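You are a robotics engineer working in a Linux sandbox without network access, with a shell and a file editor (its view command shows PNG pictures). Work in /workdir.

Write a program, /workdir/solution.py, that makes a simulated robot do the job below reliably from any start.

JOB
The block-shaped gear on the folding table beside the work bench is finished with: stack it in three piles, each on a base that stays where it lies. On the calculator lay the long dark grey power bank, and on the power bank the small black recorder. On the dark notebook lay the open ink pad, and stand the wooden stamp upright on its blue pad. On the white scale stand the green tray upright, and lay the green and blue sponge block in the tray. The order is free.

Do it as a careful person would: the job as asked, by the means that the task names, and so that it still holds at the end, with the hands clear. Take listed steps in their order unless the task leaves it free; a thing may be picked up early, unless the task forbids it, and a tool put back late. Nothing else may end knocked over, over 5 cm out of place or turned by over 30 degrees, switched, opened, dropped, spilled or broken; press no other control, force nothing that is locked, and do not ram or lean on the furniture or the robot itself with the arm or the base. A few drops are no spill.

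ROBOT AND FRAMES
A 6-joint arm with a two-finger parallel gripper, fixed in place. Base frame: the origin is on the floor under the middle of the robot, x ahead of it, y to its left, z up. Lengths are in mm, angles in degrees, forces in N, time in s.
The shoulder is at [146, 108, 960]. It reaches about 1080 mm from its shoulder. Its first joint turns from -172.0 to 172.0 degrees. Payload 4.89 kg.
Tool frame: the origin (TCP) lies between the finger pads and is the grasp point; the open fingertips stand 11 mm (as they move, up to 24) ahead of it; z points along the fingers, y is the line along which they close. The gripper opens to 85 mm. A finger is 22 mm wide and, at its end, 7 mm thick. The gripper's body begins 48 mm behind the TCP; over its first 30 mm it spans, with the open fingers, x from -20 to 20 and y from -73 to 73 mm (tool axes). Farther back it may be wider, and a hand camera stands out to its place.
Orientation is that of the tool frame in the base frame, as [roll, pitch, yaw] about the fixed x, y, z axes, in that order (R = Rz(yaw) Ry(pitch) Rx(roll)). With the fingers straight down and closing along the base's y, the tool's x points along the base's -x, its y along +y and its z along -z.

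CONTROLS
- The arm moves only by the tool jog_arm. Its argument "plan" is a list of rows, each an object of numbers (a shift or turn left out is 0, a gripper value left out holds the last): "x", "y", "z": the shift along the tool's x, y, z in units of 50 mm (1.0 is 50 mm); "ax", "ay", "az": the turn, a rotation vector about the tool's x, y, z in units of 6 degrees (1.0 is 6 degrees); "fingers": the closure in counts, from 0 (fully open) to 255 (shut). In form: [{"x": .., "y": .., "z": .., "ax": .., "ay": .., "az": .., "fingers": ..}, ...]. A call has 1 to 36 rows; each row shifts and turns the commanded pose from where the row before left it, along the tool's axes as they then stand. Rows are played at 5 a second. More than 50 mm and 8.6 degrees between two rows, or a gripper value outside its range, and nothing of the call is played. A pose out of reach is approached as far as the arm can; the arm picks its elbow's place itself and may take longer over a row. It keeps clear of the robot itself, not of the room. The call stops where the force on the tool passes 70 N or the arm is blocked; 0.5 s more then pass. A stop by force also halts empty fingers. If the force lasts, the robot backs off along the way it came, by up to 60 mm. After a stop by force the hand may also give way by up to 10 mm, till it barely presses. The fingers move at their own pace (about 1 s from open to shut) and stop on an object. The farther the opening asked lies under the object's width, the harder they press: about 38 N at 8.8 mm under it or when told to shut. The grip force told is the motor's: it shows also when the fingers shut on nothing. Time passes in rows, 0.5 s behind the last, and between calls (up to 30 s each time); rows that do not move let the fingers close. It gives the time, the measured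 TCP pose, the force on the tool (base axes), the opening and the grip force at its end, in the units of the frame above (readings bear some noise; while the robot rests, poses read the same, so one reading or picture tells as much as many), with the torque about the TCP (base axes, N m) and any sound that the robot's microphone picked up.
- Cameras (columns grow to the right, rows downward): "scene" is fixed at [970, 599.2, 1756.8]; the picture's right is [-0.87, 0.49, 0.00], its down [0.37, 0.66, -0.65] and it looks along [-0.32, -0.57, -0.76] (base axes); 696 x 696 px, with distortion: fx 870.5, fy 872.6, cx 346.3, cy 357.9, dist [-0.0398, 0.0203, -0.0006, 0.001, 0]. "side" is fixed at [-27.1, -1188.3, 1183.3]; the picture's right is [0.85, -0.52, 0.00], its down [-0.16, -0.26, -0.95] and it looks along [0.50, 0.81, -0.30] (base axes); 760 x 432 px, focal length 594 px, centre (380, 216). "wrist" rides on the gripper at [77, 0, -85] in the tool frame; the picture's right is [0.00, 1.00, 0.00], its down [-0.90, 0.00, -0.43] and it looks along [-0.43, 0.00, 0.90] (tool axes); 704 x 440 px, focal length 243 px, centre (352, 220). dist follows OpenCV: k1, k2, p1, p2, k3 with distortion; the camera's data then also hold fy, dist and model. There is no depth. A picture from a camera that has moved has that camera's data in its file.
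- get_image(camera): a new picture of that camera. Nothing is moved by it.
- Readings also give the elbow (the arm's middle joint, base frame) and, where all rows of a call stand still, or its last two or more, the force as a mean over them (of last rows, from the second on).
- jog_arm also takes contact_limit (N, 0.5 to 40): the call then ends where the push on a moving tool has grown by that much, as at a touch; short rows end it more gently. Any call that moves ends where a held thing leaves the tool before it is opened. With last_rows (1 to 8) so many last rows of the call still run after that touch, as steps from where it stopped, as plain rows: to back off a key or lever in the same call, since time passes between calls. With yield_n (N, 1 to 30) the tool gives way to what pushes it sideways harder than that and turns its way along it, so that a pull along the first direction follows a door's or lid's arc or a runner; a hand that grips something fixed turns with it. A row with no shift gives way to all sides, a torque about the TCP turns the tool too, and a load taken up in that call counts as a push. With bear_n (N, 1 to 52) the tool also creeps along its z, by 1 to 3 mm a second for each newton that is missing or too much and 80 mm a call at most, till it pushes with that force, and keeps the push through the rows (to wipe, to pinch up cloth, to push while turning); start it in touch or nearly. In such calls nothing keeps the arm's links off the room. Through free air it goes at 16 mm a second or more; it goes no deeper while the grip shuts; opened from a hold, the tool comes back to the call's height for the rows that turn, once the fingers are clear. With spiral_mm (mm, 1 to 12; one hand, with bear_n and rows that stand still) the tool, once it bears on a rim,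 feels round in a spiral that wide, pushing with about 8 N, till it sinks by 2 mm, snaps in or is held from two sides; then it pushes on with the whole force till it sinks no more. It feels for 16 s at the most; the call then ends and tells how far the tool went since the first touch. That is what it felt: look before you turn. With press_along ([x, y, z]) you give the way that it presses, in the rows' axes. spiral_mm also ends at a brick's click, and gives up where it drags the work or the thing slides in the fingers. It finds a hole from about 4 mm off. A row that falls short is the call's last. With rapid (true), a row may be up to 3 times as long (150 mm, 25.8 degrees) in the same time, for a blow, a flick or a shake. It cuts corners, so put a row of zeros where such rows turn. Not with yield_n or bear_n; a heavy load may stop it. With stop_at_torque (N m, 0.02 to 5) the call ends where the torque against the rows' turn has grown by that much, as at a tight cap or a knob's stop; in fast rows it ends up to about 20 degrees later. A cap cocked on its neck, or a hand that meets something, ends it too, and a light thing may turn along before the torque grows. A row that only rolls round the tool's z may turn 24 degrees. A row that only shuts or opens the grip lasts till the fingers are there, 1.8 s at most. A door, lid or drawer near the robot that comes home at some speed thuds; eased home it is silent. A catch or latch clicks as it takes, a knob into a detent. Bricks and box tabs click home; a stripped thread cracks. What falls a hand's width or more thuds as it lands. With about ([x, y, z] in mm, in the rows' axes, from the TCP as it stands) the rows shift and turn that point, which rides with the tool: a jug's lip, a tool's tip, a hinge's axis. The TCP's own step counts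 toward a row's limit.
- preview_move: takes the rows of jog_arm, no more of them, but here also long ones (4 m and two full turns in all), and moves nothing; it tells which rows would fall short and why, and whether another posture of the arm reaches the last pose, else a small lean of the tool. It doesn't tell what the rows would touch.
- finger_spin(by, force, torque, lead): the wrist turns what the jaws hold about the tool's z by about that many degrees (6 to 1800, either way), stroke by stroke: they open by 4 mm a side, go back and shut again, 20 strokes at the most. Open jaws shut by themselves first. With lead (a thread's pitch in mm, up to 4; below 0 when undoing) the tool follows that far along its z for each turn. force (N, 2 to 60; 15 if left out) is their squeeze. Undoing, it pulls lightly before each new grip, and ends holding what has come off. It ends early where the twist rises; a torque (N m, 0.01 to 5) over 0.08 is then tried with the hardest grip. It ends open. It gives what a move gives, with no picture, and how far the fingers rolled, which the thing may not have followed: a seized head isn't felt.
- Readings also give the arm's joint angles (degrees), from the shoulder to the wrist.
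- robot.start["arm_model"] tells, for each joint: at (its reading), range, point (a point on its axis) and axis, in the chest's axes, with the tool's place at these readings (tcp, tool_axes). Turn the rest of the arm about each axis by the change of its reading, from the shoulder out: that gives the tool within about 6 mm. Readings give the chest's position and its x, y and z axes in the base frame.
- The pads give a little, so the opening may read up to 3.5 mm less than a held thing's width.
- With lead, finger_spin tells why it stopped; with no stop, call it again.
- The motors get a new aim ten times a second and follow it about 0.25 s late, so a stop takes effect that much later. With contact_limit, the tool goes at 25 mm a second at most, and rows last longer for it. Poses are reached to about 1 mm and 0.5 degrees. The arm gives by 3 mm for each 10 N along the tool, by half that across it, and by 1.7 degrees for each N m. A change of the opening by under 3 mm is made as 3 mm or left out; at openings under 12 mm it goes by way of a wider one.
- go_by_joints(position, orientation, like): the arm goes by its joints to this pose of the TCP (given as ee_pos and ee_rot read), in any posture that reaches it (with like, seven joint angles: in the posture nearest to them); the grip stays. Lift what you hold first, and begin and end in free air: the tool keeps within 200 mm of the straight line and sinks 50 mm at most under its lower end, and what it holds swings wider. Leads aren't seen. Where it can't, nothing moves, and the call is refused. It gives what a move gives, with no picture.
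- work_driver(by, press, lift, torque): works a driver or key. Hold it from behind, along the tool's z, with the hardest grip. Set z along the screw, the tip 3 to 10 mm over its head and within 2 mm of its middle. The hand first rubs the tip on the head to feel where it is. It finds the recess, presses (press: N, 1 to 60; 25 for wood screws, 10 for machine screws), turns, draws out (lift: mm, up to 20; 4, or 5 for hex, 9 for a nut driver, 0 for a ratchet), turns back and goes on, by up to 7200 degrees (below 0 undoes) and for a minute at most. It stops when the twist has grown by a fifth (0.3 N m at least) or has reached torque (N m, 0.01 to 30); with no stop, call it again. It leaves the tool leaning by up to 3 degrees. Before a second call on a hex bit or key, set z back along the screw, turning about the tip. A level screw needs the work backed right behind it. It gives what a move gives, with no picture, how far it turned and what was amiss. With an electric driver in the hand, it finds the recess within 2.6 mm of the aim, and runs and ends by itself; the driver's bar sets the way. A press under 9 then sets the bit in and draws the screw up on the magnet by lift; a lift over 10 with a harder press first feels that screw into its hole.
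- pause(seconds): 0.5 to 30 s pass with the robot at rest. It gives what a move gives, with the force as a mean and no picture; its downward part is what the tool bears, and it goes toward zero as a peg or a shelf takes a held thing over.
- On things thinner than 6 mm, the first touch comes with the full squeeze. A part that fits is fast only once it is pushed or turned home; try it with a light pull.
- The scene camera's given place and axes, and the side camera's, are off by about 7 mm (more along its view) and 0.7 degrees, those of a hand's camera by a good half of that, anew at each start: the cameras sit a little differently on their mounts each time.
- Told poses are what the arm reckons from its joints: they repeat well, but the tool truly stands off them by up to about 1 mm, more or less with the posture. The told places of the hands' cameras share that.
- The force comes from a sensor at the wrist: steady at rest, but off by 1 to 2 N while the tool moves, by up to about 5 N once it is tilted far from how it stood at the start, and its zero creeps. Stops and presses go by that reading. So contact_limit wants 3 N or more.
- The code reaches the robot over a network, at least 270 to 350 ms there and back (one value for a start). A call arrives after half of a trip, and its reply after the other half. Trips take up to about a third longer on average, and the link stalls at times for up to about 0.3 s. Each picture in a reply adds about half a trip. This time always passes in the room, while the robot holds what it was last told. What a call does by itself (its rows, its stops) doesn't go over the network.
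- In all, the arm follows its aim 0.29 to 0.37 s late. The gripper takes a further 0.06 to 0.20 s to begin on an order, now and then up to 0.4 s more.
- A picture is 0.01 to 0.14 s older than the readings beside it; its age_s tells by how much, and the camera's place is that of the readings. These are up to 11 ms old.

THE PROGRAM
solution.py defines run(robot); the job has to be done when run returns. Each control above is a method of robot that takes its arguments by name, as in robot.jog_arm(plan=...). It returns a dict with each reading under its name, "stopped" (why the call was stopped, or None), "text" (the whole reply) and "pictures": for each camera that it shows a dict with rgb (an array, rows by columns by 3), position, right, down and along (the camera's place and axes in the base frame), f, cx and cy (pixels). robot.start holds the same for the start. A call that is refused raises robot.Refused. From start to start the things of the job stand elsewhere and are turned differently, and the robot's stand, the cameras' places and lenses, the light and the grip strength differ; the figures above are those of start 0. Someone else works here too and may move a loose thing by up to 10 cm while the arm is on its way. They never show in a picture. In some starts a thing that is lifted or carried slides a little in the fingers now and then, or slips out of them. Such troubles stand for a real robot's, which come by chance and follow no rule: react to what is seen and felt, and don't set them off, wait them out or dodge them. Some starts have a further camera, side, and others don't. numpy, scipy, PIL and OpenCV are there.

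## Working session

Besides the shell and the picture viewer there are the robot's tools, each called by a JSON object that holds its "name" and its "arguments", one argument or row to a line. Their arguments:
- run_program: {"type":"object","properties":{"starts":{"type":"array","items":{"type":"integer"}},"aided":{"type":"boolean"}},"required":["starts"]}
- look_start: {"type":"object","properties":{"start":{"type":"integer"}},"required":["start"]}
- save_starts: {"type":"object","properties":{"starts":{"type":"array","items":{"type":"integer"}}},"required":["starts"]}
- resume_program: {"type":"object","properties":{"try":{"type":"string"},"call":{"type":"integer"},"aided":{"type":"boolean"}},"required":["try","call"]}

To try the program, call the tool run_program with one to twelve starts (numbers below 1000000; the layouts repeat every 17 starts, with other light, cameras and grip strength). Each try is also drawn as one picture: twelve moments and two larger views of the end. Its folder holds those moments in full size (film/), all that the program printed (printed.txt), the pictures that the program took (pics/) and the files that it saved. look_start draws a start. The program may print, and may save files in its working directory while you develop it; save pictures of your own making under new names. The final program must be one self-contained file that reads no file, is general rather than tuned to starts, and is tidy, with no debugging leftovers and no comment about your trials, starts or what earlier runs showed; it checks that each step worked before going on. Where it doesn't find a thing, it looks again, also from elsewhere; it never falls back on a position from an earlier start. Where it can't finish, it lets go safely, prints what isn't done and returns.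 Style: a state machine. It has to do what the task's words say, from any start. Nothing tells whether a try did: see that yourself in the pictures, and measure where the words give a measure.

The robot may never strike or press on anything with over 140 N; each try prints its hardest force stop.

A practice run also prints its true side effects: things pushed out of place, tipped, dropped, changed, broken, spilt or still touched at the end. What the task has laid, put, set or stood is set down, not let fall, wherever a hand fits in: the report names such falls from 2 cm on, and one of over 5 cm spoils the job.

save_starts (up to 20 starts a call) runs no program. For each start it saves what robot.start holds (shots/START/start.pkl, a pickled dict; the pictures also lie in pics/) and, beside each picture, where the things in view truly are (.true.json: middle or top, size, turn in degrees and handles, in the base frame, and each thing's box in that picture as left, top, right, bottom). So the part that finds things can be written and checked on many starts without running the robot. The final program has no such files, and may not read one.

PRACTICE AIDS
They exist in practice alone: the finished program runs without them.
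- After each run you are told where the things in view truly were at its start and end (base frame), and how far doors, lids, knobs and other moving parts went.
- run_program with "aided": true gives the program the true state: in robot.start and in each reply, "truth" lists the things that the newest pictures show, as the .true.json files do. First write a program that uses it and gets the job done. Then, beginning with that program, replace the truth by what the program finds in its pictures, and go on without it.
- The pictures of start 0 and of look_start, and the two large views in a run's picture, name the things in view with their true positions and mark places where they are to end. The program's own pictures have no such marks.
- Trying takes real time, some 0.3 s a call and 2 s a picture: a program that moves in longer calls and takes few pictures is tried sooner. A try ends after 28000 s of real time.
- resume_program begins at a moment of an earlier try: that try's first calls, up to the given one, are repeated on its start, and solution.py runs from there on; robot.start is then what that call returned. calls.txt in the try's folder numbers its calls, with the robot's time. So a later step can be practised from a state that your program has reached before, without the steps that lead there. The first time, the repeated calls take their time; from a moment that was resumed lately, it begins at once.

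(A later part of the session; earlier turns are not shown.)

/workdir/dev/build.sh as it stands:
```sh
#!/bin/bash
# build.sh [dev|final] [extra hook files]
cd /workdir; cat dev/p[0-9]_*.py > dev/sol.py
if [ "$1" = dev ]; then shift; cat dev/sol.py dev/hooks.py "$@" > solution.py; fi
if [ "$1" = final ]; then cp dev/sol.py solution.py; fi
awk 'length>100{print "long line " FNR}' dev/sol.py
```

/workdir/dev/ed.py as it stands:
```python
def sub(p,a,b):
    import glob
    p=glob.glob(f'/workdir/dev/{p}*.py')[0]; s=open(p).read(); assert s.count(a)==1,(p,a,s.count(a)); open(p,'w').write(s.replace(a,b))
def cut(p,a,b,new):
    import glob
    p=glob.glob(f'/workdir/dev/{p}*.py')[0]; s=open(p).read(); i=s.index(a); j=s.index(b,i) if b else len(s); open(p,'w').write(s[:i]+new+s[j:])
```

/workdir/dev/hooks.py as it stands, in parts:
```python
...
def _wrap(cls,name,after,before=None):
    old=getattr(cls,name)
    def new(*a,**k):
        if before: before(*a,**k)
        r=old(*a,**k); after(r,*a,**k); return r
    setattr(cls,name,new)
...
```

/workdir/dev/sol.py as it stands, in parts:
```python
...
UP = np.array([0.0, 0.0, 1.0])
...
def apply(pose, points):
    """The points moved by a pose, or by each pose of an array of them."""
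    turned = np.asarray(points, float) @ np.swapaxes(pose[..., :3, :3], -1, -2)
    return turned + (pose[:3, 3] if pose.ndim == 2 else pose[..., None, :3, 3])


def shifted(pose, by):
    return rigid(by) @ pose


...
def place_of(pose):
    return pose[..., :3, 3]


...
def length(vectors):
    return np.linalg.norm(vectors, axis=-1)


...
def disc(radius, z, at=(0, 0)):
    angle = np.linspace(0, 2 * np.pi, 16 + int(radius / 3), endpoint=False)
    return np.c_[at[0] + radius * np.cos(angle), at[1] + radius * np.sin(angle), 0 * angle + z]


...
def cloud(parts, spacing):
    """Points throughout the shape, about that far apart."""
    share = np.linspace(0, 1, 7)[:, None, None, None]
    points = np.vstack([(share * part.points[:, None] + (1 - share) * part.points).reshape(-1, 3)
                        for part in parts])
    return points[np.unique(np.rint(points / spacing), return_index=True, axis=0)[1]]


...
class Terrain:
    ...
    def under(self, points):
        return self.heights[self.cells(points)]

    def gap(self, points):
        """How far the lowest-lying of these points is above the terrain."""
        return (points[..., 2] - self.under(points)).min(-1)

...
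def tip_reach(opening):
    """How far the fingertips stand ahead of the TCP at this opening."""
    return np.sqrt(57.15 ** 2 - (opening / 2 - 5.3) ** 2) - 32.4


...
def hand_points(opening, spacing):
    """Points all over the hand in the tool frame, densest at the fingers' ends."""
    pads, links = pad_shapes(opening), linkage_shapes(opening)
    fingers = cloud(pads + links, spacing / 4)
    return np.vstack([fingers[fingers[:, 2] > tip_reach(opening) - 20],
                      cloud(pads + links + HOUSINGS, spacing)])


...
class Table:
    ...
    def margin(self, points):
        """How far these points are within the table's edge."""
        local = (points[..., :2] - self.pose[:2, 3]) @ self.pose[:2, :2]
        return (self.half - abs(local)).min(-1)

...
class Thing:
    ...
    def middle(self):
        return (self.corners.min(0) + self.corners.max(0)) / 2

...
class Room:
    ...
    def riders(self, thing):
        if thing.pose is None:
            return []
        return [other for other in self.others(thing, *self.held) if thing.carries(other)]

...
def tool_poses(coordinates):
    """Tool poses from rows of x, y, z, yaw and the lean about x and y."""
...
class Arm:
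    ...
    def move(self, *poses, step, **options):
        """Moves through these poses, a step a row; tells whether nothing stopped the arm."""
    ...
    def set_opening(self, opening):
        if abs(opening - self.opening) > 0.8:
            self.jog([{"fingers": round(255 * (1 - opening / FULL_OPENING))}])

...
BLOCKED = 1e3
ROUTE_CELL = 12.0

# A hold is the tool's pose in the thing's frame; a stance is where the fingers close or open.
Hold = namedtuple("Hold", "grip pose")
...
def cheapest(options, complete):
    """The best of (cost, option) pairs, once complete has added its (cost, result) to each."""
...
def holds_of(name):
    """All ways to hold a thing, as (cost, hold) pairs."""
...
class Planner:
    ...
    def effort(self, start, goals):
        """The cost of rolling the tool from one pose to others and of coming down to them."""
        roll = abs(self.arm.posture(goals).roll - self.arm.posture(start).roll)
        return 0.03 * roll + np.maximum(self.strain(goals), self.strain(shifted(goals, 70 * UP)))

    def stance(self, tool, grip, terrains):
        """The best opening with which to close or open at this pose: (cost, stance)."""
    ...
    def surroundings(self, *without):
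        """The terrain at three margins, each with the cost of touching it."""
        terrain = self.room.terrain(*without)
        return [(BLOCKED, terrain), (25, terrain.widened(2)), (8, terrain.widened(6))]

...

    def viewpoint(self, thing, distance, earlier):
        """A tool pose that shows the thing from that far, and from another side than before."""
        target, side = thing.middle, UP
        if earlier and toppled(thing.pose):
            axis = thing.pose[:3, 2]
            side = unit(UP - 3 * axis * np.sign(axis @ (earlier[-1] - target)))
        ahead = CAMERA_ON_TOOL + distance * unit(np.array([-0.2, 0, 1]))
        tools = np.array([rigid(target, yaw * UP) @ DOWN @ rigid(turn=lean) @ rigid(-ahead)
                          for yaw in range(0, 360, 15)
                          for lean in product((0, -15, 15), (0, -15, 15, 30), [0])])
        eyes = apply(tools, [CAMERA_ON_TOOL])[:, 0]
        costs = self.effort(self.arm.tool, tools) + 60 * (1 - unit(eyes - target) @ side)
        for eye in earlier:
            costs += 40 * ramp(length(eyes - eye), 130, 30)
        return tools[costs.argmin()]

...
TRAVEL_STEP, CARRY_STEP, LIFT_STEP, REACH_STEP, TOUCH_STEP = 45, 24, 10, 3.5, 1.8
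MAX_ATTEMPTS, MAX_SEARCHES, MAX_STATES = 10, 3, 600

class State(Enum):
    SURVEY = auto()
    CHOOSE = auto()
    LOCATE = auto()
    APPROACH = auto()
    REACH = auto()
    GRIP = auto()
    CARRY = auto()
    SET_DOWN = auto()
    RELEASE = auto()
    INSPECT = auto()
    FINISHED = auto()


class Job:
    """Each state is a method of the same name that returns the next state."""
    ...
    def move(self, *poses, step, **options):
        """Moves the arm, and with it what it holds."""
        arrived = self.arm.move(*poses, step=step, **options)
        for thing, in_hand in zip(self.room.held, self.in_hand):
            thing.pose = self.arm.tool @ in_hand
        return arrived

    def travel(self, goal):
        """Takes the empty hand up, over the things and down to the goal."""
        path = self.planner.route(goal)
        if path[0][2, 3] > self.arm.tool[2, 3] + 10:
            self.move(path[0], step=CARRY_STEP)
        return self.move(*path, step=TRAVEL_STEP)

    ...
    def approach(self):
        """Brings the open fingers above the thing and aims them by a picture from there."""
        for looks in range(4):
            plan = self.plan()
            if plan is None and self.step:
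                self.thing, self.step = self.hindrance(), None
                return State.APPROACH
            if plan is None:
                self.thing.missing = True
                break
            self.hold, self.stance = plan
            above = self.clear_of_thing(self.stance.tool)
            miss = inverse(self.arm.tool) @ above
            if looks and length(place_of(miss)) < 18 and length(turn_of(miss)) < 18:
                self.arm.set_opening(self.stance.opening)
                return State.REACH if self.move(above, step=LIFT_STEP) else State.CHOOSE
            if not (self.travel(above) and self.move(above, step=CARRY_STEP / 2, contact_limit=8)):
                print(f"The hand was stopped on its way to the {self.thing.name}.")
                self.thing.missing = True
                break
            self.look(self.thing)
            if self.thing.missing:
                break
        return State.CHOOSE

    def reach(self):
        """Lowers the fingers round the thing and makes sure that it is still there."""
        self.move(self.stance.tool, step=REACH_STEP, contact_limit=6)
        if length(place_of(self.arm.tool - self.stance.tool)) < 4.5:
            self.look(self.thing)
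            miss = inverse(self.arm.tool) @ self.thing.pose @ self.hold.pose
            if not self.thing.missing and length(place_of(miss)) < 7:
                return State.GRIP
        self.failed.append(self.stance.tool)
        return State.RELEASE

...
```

View /tmp/v/a.png

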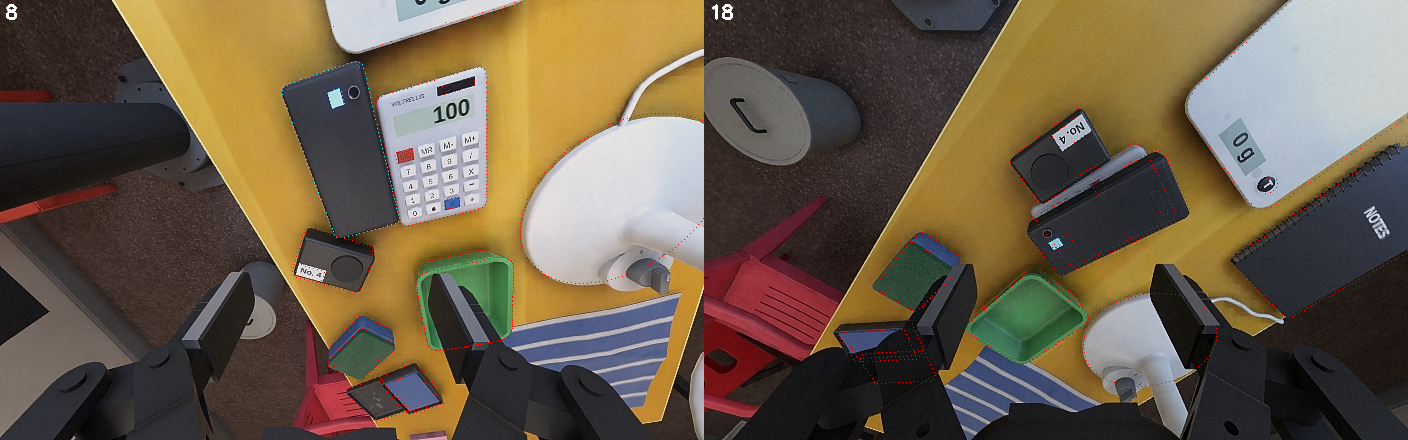

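```bash
cd /workdir; grep -a -n "CHANGE power bank \[598" -B22 runs/021_start54/out.txt | grep -a "jog\|^[0-9]*.[A-Z]\|CHANGE\|DROP" | cut -c1-150; cat dev/mkresume.py dev/resume.py; grep -a -n "APPROACH power bank calculator" -B8 runs/021_start54/out.txt | grep -a picture | sed -n 1,3p; grep -a -n "APPROACH recorder power" -B8 runs/021_start55/out.txt | grep -a picture | sed -n 1,3p
```

```text
573-    #204 jog 1  177 [699.7, -425.3, 777.9] [170.3, -0.1, 179.2] F [0.0, -0.3, -0.1] w 26.5 0.0 t 510.4  
574-    #205 jog 1   [699.7, -426.1, 776.9] [169.7, 0.4, 179.2] F [0.5, -0.2, 0.0] w 26.5 0.0 t 511.6  
575-REACH tray scale cpu 131
576-    #206 jog 12 {'contact_limit': 6}  [699.6, -418.8, 737.1] [170.1, -0.2, 179.6] F [-0.1, -0.2, 0.3] w 26.5 0.0 t 515.0  
579-GRIP tray scale cpu 131
580-    #208 jog 1  255 [699.6, -418.9, 737.3] [170.1, -0.2, 179.6] F [0.2, -0.1, 0.2] w 2.8 35.7 t 517.3  
581-CARRY tray scale cpu 131
582-    #209 jog 3   [700.5, -418.8, 762.7] [170.1, -0.2, 179.6] F [0.2, -0.2, -0.6] w 2.8 35.1 t 519.4  
583-    DROP tray 0.49
584-    #210 jog 13   [660.0, -135.3, 781.7] [170.2, -0.1, 179.6] F [0.3, -0.7, 0.0] w 10.0 0.1 t 524.0  
585-RELEASE tray scale cpu 132
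586-    #211 jog 1  177 [660.0, -135.3, 781.8] [170.2, -0.1, 179.6] F [0.7, -0.3, -0.2] w 26.0 0.0 t 525.5  
587-    #212 jog 3   [660.4, -140.5, 809.1] [170.2, -0.1, 179.6] F [0.6, -0.1, -0.7] w 26.0 0.0 t 527.2  
588-LOCATE tray scale cpu 132
589-    #213 jog 1   [660.4, -140.1, 822.0] [170.2, -0.1, 179.6] F [0.5, 0.0, -0.7] w 26.0 0.0 t 528.5  
590-    #214 jog 3   [692.5, -58.9, 893.1] [-180.0, 0.3, -165.4] F [0.7, -0.2, -0.5] w 26.0 0.1 t 530.0  
591-    #215 jog 1  0 [692.6, -59.1, 893.4] [179.9, 0.3, -165.0] F [0.5, -0.6, -0.4] w 84.8 0.0 t 532.0  
592:    CHANGE power bank [598.0, -129.0, 714.0] -> [574.0, -76.0, 714.0] 0
"""mkresume.py RUN CALL [missing thing]: hook that hands a resumed try the belief of that moment (practice only)"""
import sys,json
run,call=sys.argv[1],int(sys.argv[2]); L=[json.loads(l) for l in open(f'/workdir/runs/{run}/log.jsonl')]
d=next(d for d in L if d['call']>call); d={k:d[k] for k in('mount','table','belief')}
open('/tmp/resume_hook.py','w').write(f'''
_B={d!r}
def _inject(j):
    j.mount=np.array(_B['mount']); j.surveys=1; t=j.room.table; t.pose=np.array(_B['table'][0]); t.half=np.array(_B['table'][1]); t.parts=[solid(YELLOW, block(*np.outer(t.half, (-1, 1)), [0]))]
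    for n,(P,m,s) in _B['belief'].items(): th=j.room.things[n]; th.pose=np.array(P); th.missing=m; th.seen_from=np.inf if s>9000 or n in {sys.argv[3:]!r} else s
    Job.survey=_survey; return State.CHOOSE
_survey=Job.survey; Job.survey=_inject
_run2=run
def run(robot):
    s=dict(robot.start); s['pictures']={{c:robot.get_image(camera=c)['pictures'][c] for c in ('scene','wrist')}}; robot.start=s; _run2(robot)
''')

# practice only: makes a resumed try look like a start
_run2=run
def run(robot):
    s=dict(robot.start); print(sorted(s)); r=robot.jog_arm(plan=[{'fingers':0}]); r=robot.jog_arm(plan=[{'z':-0.6}]*5)
    s.update({k:v for k,v in r.items()}); s['pictures']={c:robot.get_image(camera=c)['pictures'][c] for c in ('scene','wrist')}
    s.setdefault('arm_model',{'point':[[60,0,0]]}); robot.start=s; _run2(robot)
21-    #8 picture 4
55-    #23 picture 8
76-    #27 picture 10
99-    #47 picture 14
141-    #67 picture 19
159-    #71 picture 21
```

```bash
cd /workdir/dev; python - <<'E'
from ed import *
sub('p6','''    def viewpoint(self, thing, distance, earlier):''','''    def sliding(self, thing):
        """Tool poses between which a hemmed-in thing is slid into the open, or None."""
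        terrains = self.surroundings(thing, *self.room.riders(thing))
        terrain, holds = terrains[0][1], list(holds_of(thing.name))
        body = 0.9 * apply(thing.pose, cloud(thing.parts, 8)) + 0.1 * thing.middle
        top = self.room.terrain().under(thing.middle + disc(12, 0)).max()
        spot = (*thing.middle[:2], top + tip_reach(SLIDING_OPENING))
        tools = tool_poses([[*spot, yaw, 0, 0] for yaw in range(0, 360, 30)])
        crowded = terrain.gap(apply(tools, hand_points(SLIDING_OPENING, 12))) < 2
        costs = self.effort(self.arm.tool, tools) + BLOCKED * crowded
        tool = tools[costs.argmin()]

        def complete(shift):
            swept = body + np.linspace(0.2, 1, 5)[:, None, None] * shift
            if terrain.gap(swept).min() < -1 or self.room.table.margin(thing.middle + shift) < 45:
                return BLOCKED, None
            pose = shifted(thing.pose, shift)
            cost, _ = cheapest(holds, lambda hold: self.stance(pose @ hold.pose, hold.grip, terrains))
            return cost, (tool, shifted(tool, shift))

        return cheapest([(costs.min() + 0.4 * distance, shift) for distance in (20, 35, 55, 80)
                         for shift in disc(distance, 0)], complete)[1]

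    def viewpoint(self, thing, distance, earlier):''')
sub('p6','''ROUTE_CELL = 12.0
''','''ROUTE_CELL = 12.0
SLIDING_OPENING = 20
''')
sub('p7','''    APPROACH = auto()
''','''    APPROACH = auto()
    SLIDE = auto()
''')
sub('p7','''            if plan is None:
                self.thing.missing = True
                break
''','''            if plan is None:
                return State.SLIDE
''')
sub('p7','''    def reach(self):''','''    def slide(self):
        """Presses lightly on a thing that the fingers don't fit round and slides it clear."""
        way = self.planner.sliding(self.thing)
        if way and self.travel(way[0]):
            start, end = way
            self.arm.set_opening(SLIDING_OPENING)
            self.move(shifted(start, 12 * UP), step=LIFT_STEP, contact_limit=6)
            self.move(shifted(start, -12 * UP), step=TOUCH_STEP, contact_limit=4)
            miss = place_of(self.arm.tool - start)
            if length(miss) < 10:
                self.move(*[self.arm.tool] * 1, step=TOUCH_STEP, bear_n=SLIDING_FORCE)
                self.move(shifted(self.arm.tool, place_of(end - start)), step=TOUCH_STEP,
                          bear_n=SLIDING_FORCE)
            self.move(shifted(self.arm.tool, 30 * UP), step=LIFT_STEP)
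        self.thing.missing = True
        return State.CHOOSE

    def reach(self):''')
sub('p7','''MAX_ATTEMPTS, MAX''','''SLIDING_FORCE = 14
MAX_ATTEMPTS, MAX''')
E
python mkresume.py 021_start54 23; cd ..
cat > /tmp/stop.py <<'E'

# practice only: ends the try after the first release that follows a slide
_seen=[0]
_wrap(Job,'slide',lambda *a:_seen.__setitem__(0,1))
_choose=Job.choose
def _ch(j):
    s=_choose(j)
    return State.FINISHED if _seen[0] and s is State.APPROACH and j.thing.name not in ('power bank','recorder') else s
Job.choose=_ch
E
bash dev/build.sh dev /tmp/resume_hook.py /tmp/stop.py
```

```text
long line 1130
```

{"name": "resume_program", "arguments": {
  "try": "021_start54",
  "call": 23,
  "aided": true
}}

```text
start 54: the program ran to its end; ended at 171 s after 56 calls; force stops 0; side effects: none; picture: runs/022_start54/film.png
truly, at the start (base frame, mm): power bank middle [540.0, -60.0, 714.0], turned 0.0 degrees; calculator middle [690.0, -150.0, 710.0], turned 0.0 degrees; small recorder middle [549.0, -246.0, 715.0], turned -124.0 degrees; ink pad middle [568.0, -568.0, 708.0], turned 108.0 degrees; notebook middle [900.0, 50.0, 706.0], turned -90.0 degrees; rubber stamp middle [538.0, 84.0, 734.0], turned -156.0 degrees; ink pad top [603.0, -557.0, 714.0], turned 108.0 degrees; green parts tray middle [700.0, -350.0, 717.0], turned -90.0 degrees; kitchen scale pan top [700.0, 88.0, 718.0], turned 0.0 degrees; sponge middle [542.0, -415.0, 716.0]; pass tray top [700.0, -350.0, 704.0], turned -90.0 degrees; power bank key middle [565.0, -1.0, 728.0], slid to -0.0 (shut 0.0, open 2.0); kitchen scale middle [700.0, 70.0, 709.0], turned 0.0 degrees; kitchen scale tare button middle [755.0, -16.0, 719.0], slid to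 -0.0 (shut 0.0, open 2.0)
truly, at the end (base frame, mm): power bank middle [692.0, -151.0, 730.0], turned 0.0 degrees; calculator middle [690.0, -150.0, 710.0], turned 0.0 degrees; small recorder middle [693.0, -164.0, 758.0], turned -179.0 degrees; ink pad middle [568.0, -568.0, 708.0], turned 108.0 degrees; notebook middle [900.0, 50.0, 706.0], turned -90.0 degrees; rubber stamp middle [538.0, 84.0, 734.0], turned -156.0 degrees; ink pad top [603.0, -557.0, 714.0], turned 108.0 degrees; green parts tray middle [700.0, -350.0, 717.0], turned -90.0 degrees; kitchen scale pan top [700.0, 88.0, 718.0], turned 0.0 degrees; sponge middle [542.0, -415.0, 716.0]; pass tray top [700.0, -350.0, 704.0], turned -90.0 degrees; power bank key middle [716.0, -92.0, 748.0], slid to -0.0 (shut 0.0, open 2.0); desk fan vanes middle [896.0, -306.0, 965.0], turned to -0.0 degrees (shut 0.0, open 180.0); desk fan middle [889.0, -265.0, 899.0], turned 10.0 degrees; kitchen scale tare button middle [755.0, -16.0, 719.0], slid to -0.0 (shut 0.0, open 2.0); kitchen scale middle [700.0, 70.0, 709.0], turned 0.0 degrees
truly, parts that move: power bank key slides from 0 (shut) to 2 (open) mm: -0 at the start, -0 to -0 on the way, -0 at the end; kitchen scale tare button slides from 0 (shut) to 2 (open) mm: -0 at the start, -0 to -0 on the way, -0 at the end; desk fan vanes turns from 0 (shut) to 180 (open) degrees: -0 at the start, -0 to -0 on the way, -0 at the end; desk fan speed dial turns from 0 (shut) to 120 (open) degrees: 0 at the start, 0 to 0 on the way, 0 at the end
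The power bank is not yet in its place on the calculator; trying again.
Not done: the sponge is not in its place on the tray.
Not done: the ink pad is not in its place on the notebook.
Not done: the stamp is not in its place on the ink pad.
Not done: the tray is not in its place on the scale.
END {'power bank': 2, 'recorder': 1, 'sponge': 1} {} [54, 13]
```

```bash
cd /workdir; grep -a -n "^SLIDE" -A24 runs/022_start54/out.txt | cut -c1-175; cd dev; python mkresume.py 021_start55 67; cd ..; bash dev/build.sh dev /tmp/resume_hook.py /tmp/stop.py
```

```text
23:SLIDE power bank None cpu 5
24-    #5 jog 4   [598.9, -128.2, 808.4] [-180.0, -0.1, 179.9] F [0.4, -0.6, -0.6] w 84.5 0.1 t 73.0  
25-    #6 jog 1  195 [598.9, -128.3, 808.6] [-180.0, -0.1, 179.8] F [0.1, -0.6, -0.5] w 19.5 0.0 t 75.0  
26-    #7 jog 5 {'contact_limit': 6}  [599.1, -128.2, 764.5] [-180.0, -0.1, 179.8] F [0.3, -0.1, 0.4] w 19.5 0.0 t 77.7  
27-    #8 jog 14 {'contact_limit': 4}  [599.4, -128.4, 752.6] [-180.0, -0.1, 179.8] F [0.3, -0.1, 0.0] w 19.5 0.1 t 80.5 stopped in row 10: the force on the tool changed by as
28-    #9 jog 1 {'bear_n': 14}  [599.3, -128.4, 752.5] [-180.0, 0.0, 179.8] F [-3.0, 1.3, 12.5] w 19.5 0.3 t 81.7  
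29-    #10 jog 12 {'bear_n': 14}  [584.5, -118.6, 752.2] [-179.9, 0.3, 179.8] F [3.0, -1.7, 13.6] w 20.0 1.0 t 85.1  
30-    #11 jog 4   [582.5, -117.5, 776.5] [-179.9, 0.1, 179.8] F [0.8, 0.1, -0.2] w 19.5 0.1 t 86.9  
31-LOCATE power bank None cpu 5
32-    #12 jog 2   [582.5, -117.2, 819.4] [180.0, 0.1, 179.8] F [0.7, -0.3, -0.3] w 19.5 0.0 t 88.3  
33-    #13 jog 2   [628.6, -128.2, 865.1] [180.0, 0.0, -179.7] F [0.0, -0.6, -0.6] w 19.5 0.0 t 89.7  
34-    #14 jog 1  0 [628.4, -128.2, 864.9] [180.0, 0.1, -179.7] F [0.0, -0.3, -0.8] w 84.8 0.1 t 91.7  
35-    CHANGE power bank [598.0, -129.0, 714.0] -> [583.0, -119.0, 714.0] 0
36-    #15 picture 3
37-         recorder 0.68/1.00 0.75/1.00  at [547.0, -245.0, 700.0] tilt 0 err [-1.5, 0.8, 0.0] yaw -0.0 truetilt 0 from 274
38-         calculator 0.58/1.00 0.60/1.00  at [692.0, -151.0, 700.0] tilt 0 err [1.9, -0.6, -0.2] yaw -0.1 truetilt 0 from 253
39-       find power bank True 1 0.67  at [583.0, -118.0, 700.0] tilt 0 err [0.3, 1.1, 0.0] yaw -0.7 truetilt 0
40-    #16 jog 14   [583.9, -94.5, 893.2] [-180.0, 15.0, 90.0] F [0.0, -1.4, 0.4] w 84.8 0.1 t 96.6  
41-    #17 picture 4
42-       * power bank 0.74/1.00   at [584.0, -119.0, 700.0] tilt 0 err [1.2, 0.2, 0.0] yaw -0.6 truetilt 0 from 263
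43-         calculator 0.73/1.00 0.74/1.00  at [692.0, -151.0, 700.0] tilt 0 err [1.9, -0.6, -0.2] yaw -0.1 truetilt 0 from 253
44-       find power bank True 2 0.70  at [584.0, -118.0, 700.0] tilt 0 err [0.6, 0.6, 0.0] yaw -0.8 truetilt 0
45-APPROACH power bank calculator cpu 7
46-       taking power bank ([-0.0, -0.0, 19.8], [583.6, -118.4, 719.8, -88.8, 0.0, -0.0], 85)
47-    #18 jog 3   [583.3, -118.1, 806.2] [180.0, 0.2, 91.2] F [0.4, -0.7, -0.2] w 84.8 0.1 t 99.4  
long line 1130
```

{"name": "resume_program", "arguments": {
  "try": "021_start55",
  "call": 67,
  "aided": true
}}

```text
start 55: the program ran to its end; ended at 214 s after 40 calls; force stops 0; side effects: none; picture: runs/023_start55/film.png
truly, at the start (base frame, mm): power bank middle [511.0, -55.0, 714.0], turned -161.0 degrees; calculator middle [655.0, -120.0, 710.0], turned -12.0 degrees; small recorder middle [530.0, -220.0, 715.0], turned 173.0 degrees; ink pad middle [606.0, -542.0, 708.0], turned -131.0 degrees; notebook middle [904.0, 67.0, 706.0], turned 3.0 degrees; rubber stamp middle [487.0, 214.0, 734.0], turned -21.0 degrees; ink pad top [579.0, -518.0, 714.0], turned -131.0 degrees; green parts tray middle [700.0, -300.0, 717.0], turned -90.0 degrees; kitchen scale pan top [700.0, 138.0, 718.0], turned 0.0 degrees; sponge middle [547.0, -348.0, 716.0]; pass tray top [700.0, -300.0, 704.0], turned -90.0 degrees
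truly, at the end (base frame, mm): power bank middle [655.0, -120.0, 730.0], turned 168.0 degrees; calculator middle [655.0, -120.0, 710.0], turned -12.0 degrees; small recorder middle [656.0, -111.0, 760.0], turned 168.0 degrees; ink pad middle [606.0, -542.0, 708.0], turned -131.0 degrees; notebook middle [904.0, 67.0, 706.0], turned 4.0 degrees; rubber stamp middle [487.0, 214.0, 734.0], turned -21.0 degrees; ink pad top [579.0, -518.0, 714.0], turned -131.0 degrees; green parts tray middle [700.0, -300.0, 717.0], turned -90.0 degrees; kitchen scale pan top [700.0, 138.0, 718.0], turned 0.0 degrees; sponge middle [547.0, -348.0, 716.0]; pass tray top [700.0, -300.0, 704.0], turned -90.0 degrees; power bank key middle [618.0, -173.0, 741.0], slid to -0.0 (shut 0.0, open 2.0); desk fan vanes middle [896.0, -256.0, 965.0], turned to -0.0 degrees (shut 0.0, open 180.0); desk fan middle [889.0, -215.0, 899.0], turned 10.0 degrees; kitchen scale tare button middle [755.0, 34.0, 719.0], slid to -0.0 (shut 0.0, open 2.0); desk fan speed dial middle [901.0, -284.0, 747.0], turned to 0.0 degrees (shut 0.0, open 120.0)
truly, parts that move: desk fan vanes turns from 0 (shut) to 180 (open) degrees: -0 at the start, -0 to -0 on the way, -0 at the end; desk fan speed dial turns from 0 (shut) to 120 (open) degrees: 0 at the start, 0 to 0 on the way, 0 at the end; power bank key slides from 0 (shut) to 2 (open) mm: -0 at the start, -0 to -0 on the way, -0 at the end; kitchen scale tare button slides from 0 (shut) to 2 (open) mm: -0 at the start, -0 to -0 on the way, -0 at the end
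The recorder is not yet in its place on the power bank; trying again.
Not done: the sponge is not in its place on the tray.
Not done: the ink pad is not in its place on the notebook.
Not done: the stamp is not in its place on the ink pad.
Not done: the tray is not in its place on the scale.
END {'recorder': 2, 'sponge': 1} {} [38, 9]
```

```bash
cd /workdir; grep -a -n "^SLIDE" -A22 runs/023_start55/out.txt | cut -c1-175
```

```text
21:SLIDE recorder None cpu 5
22-    #5 jog 4   [573.8, -110.7, 808.4] [179.9, 0.3, -150.2] F [0.1, 0.0, 0.4] w 85.2 0.0 t 149.2  
23-    #6 jog 1  195 [573.8, -110.7, 808.3] [179.8, 0.3, -150.2] F [0.1, -0.1, 0.2] w 20.0 0.0 t 151.2  
24-    #7 jog 5 {'contact_limit': 6}  [573.0, -110.2, 766.6] [180.0, -0.1, -149.8] F [-0.3, -0.1, 0.5] w 20.0 0.1 t 154.0  
25-    #8 jog 14 {'contact_limit': 4}  [572.6, -111.0, 753.9] [180.0, 0.0, -149.8] F [0.0, -0.5, 0.6] w 20.0 0.1 t 156.9 stopped in row 10: the force on the tool changed by as
26-    #9 jog 1 {'bear_n': 14}  [572.7, -111.1, 753.8] [180.0, 0.0, -149.8] F [-2.8, 0.6, 13.0] w 20.4 0.2 t 158.3  
27-    #10 jog 12 {'bear_n': 14}  [557.0, -106.3, 753.7] [-179.6, 0.2, -149.8] F [4.3, -1.7, 13.2] w 20.8 2.2 t 161.7  
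28-    #11 jog 4   [554.4, -105.3, 777.5] [-180.0, -0.2, -149.8] F [-0.4, 0.0, 0.0] w 20.0 0.1 t 163.6  
29-LOCATE recorder None cpu 5
30-    #12 jog 2   [553.9, -105.3, 819.1] [-180.0, -0.2, -149.8] F [0.0, 0.0, -0.5] w 20.0 0.0 t 165.2  
31-    #13 jog 2   [599.3, -95.7, 866.0] [-179.8, 0.3, -150.3] F [-0.9, -0.2, -0.1] w 20.0 0.0 t 166.7  
32-    #14 jog 1  0 [599.2, -95.7, 865.8] [-179.9, 0.1, -150.2] F [-0.6, 0.0, -0.1] w 85.2 0.2 t 169.0  
33-    CHANGE small recorder [573.0, -109.0, 715.0] -> [557.0, -105.0, 715.0] 0
34-    #15 picture 3
35-         power bank 0.61/1.00 0.68/1.00  at [655.0, -121.0, 716.0] tilt 3 err [-0.5, -1.7, -0.2] yaw -0.4 truetilt 3 from 220
36-       find recorder True 1 0.81  at [558.0, -105.0, 700.0] tilt 0 err [0.8, -0.4, -0.0] yaw -0.5 truetilt 0
37-    #16 jog 14   [610.7, -103.0, 888.7] [-164.9, 0.0, 120.0] F [-0.9, -0.2, -0.3] w 85.2 0.0 t 174.1  
38-    #17 picture 4
39-       * recorder 0.77/1.00   at [556.0, -107.0, 700.0] tilt 0 err [-0.7, -2.0, 0.0] yaw -0.4 truetilt 0 from 267
40-         power bank 0.59/1.00 0.61/1.00  at [655.0, -121.0, 716.0] tilt 3 err [-0.5, -1.7, -0.2] yaw -0.4 truetilt 3 from 220
41-       find recorder True 2 0.76  at [558.0, -106.0, 700.0] tilt 0 err [0.5, -0.6, 0.0] yaw -0.3 truetilt 0
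42-APPROACH recorder power bank cpu 6
43-       taking recorder ([-0.0, -0.0, 26.1], [557.5, -105.6, 726.1, -100.3, -0.0, 0.0], 69)
```

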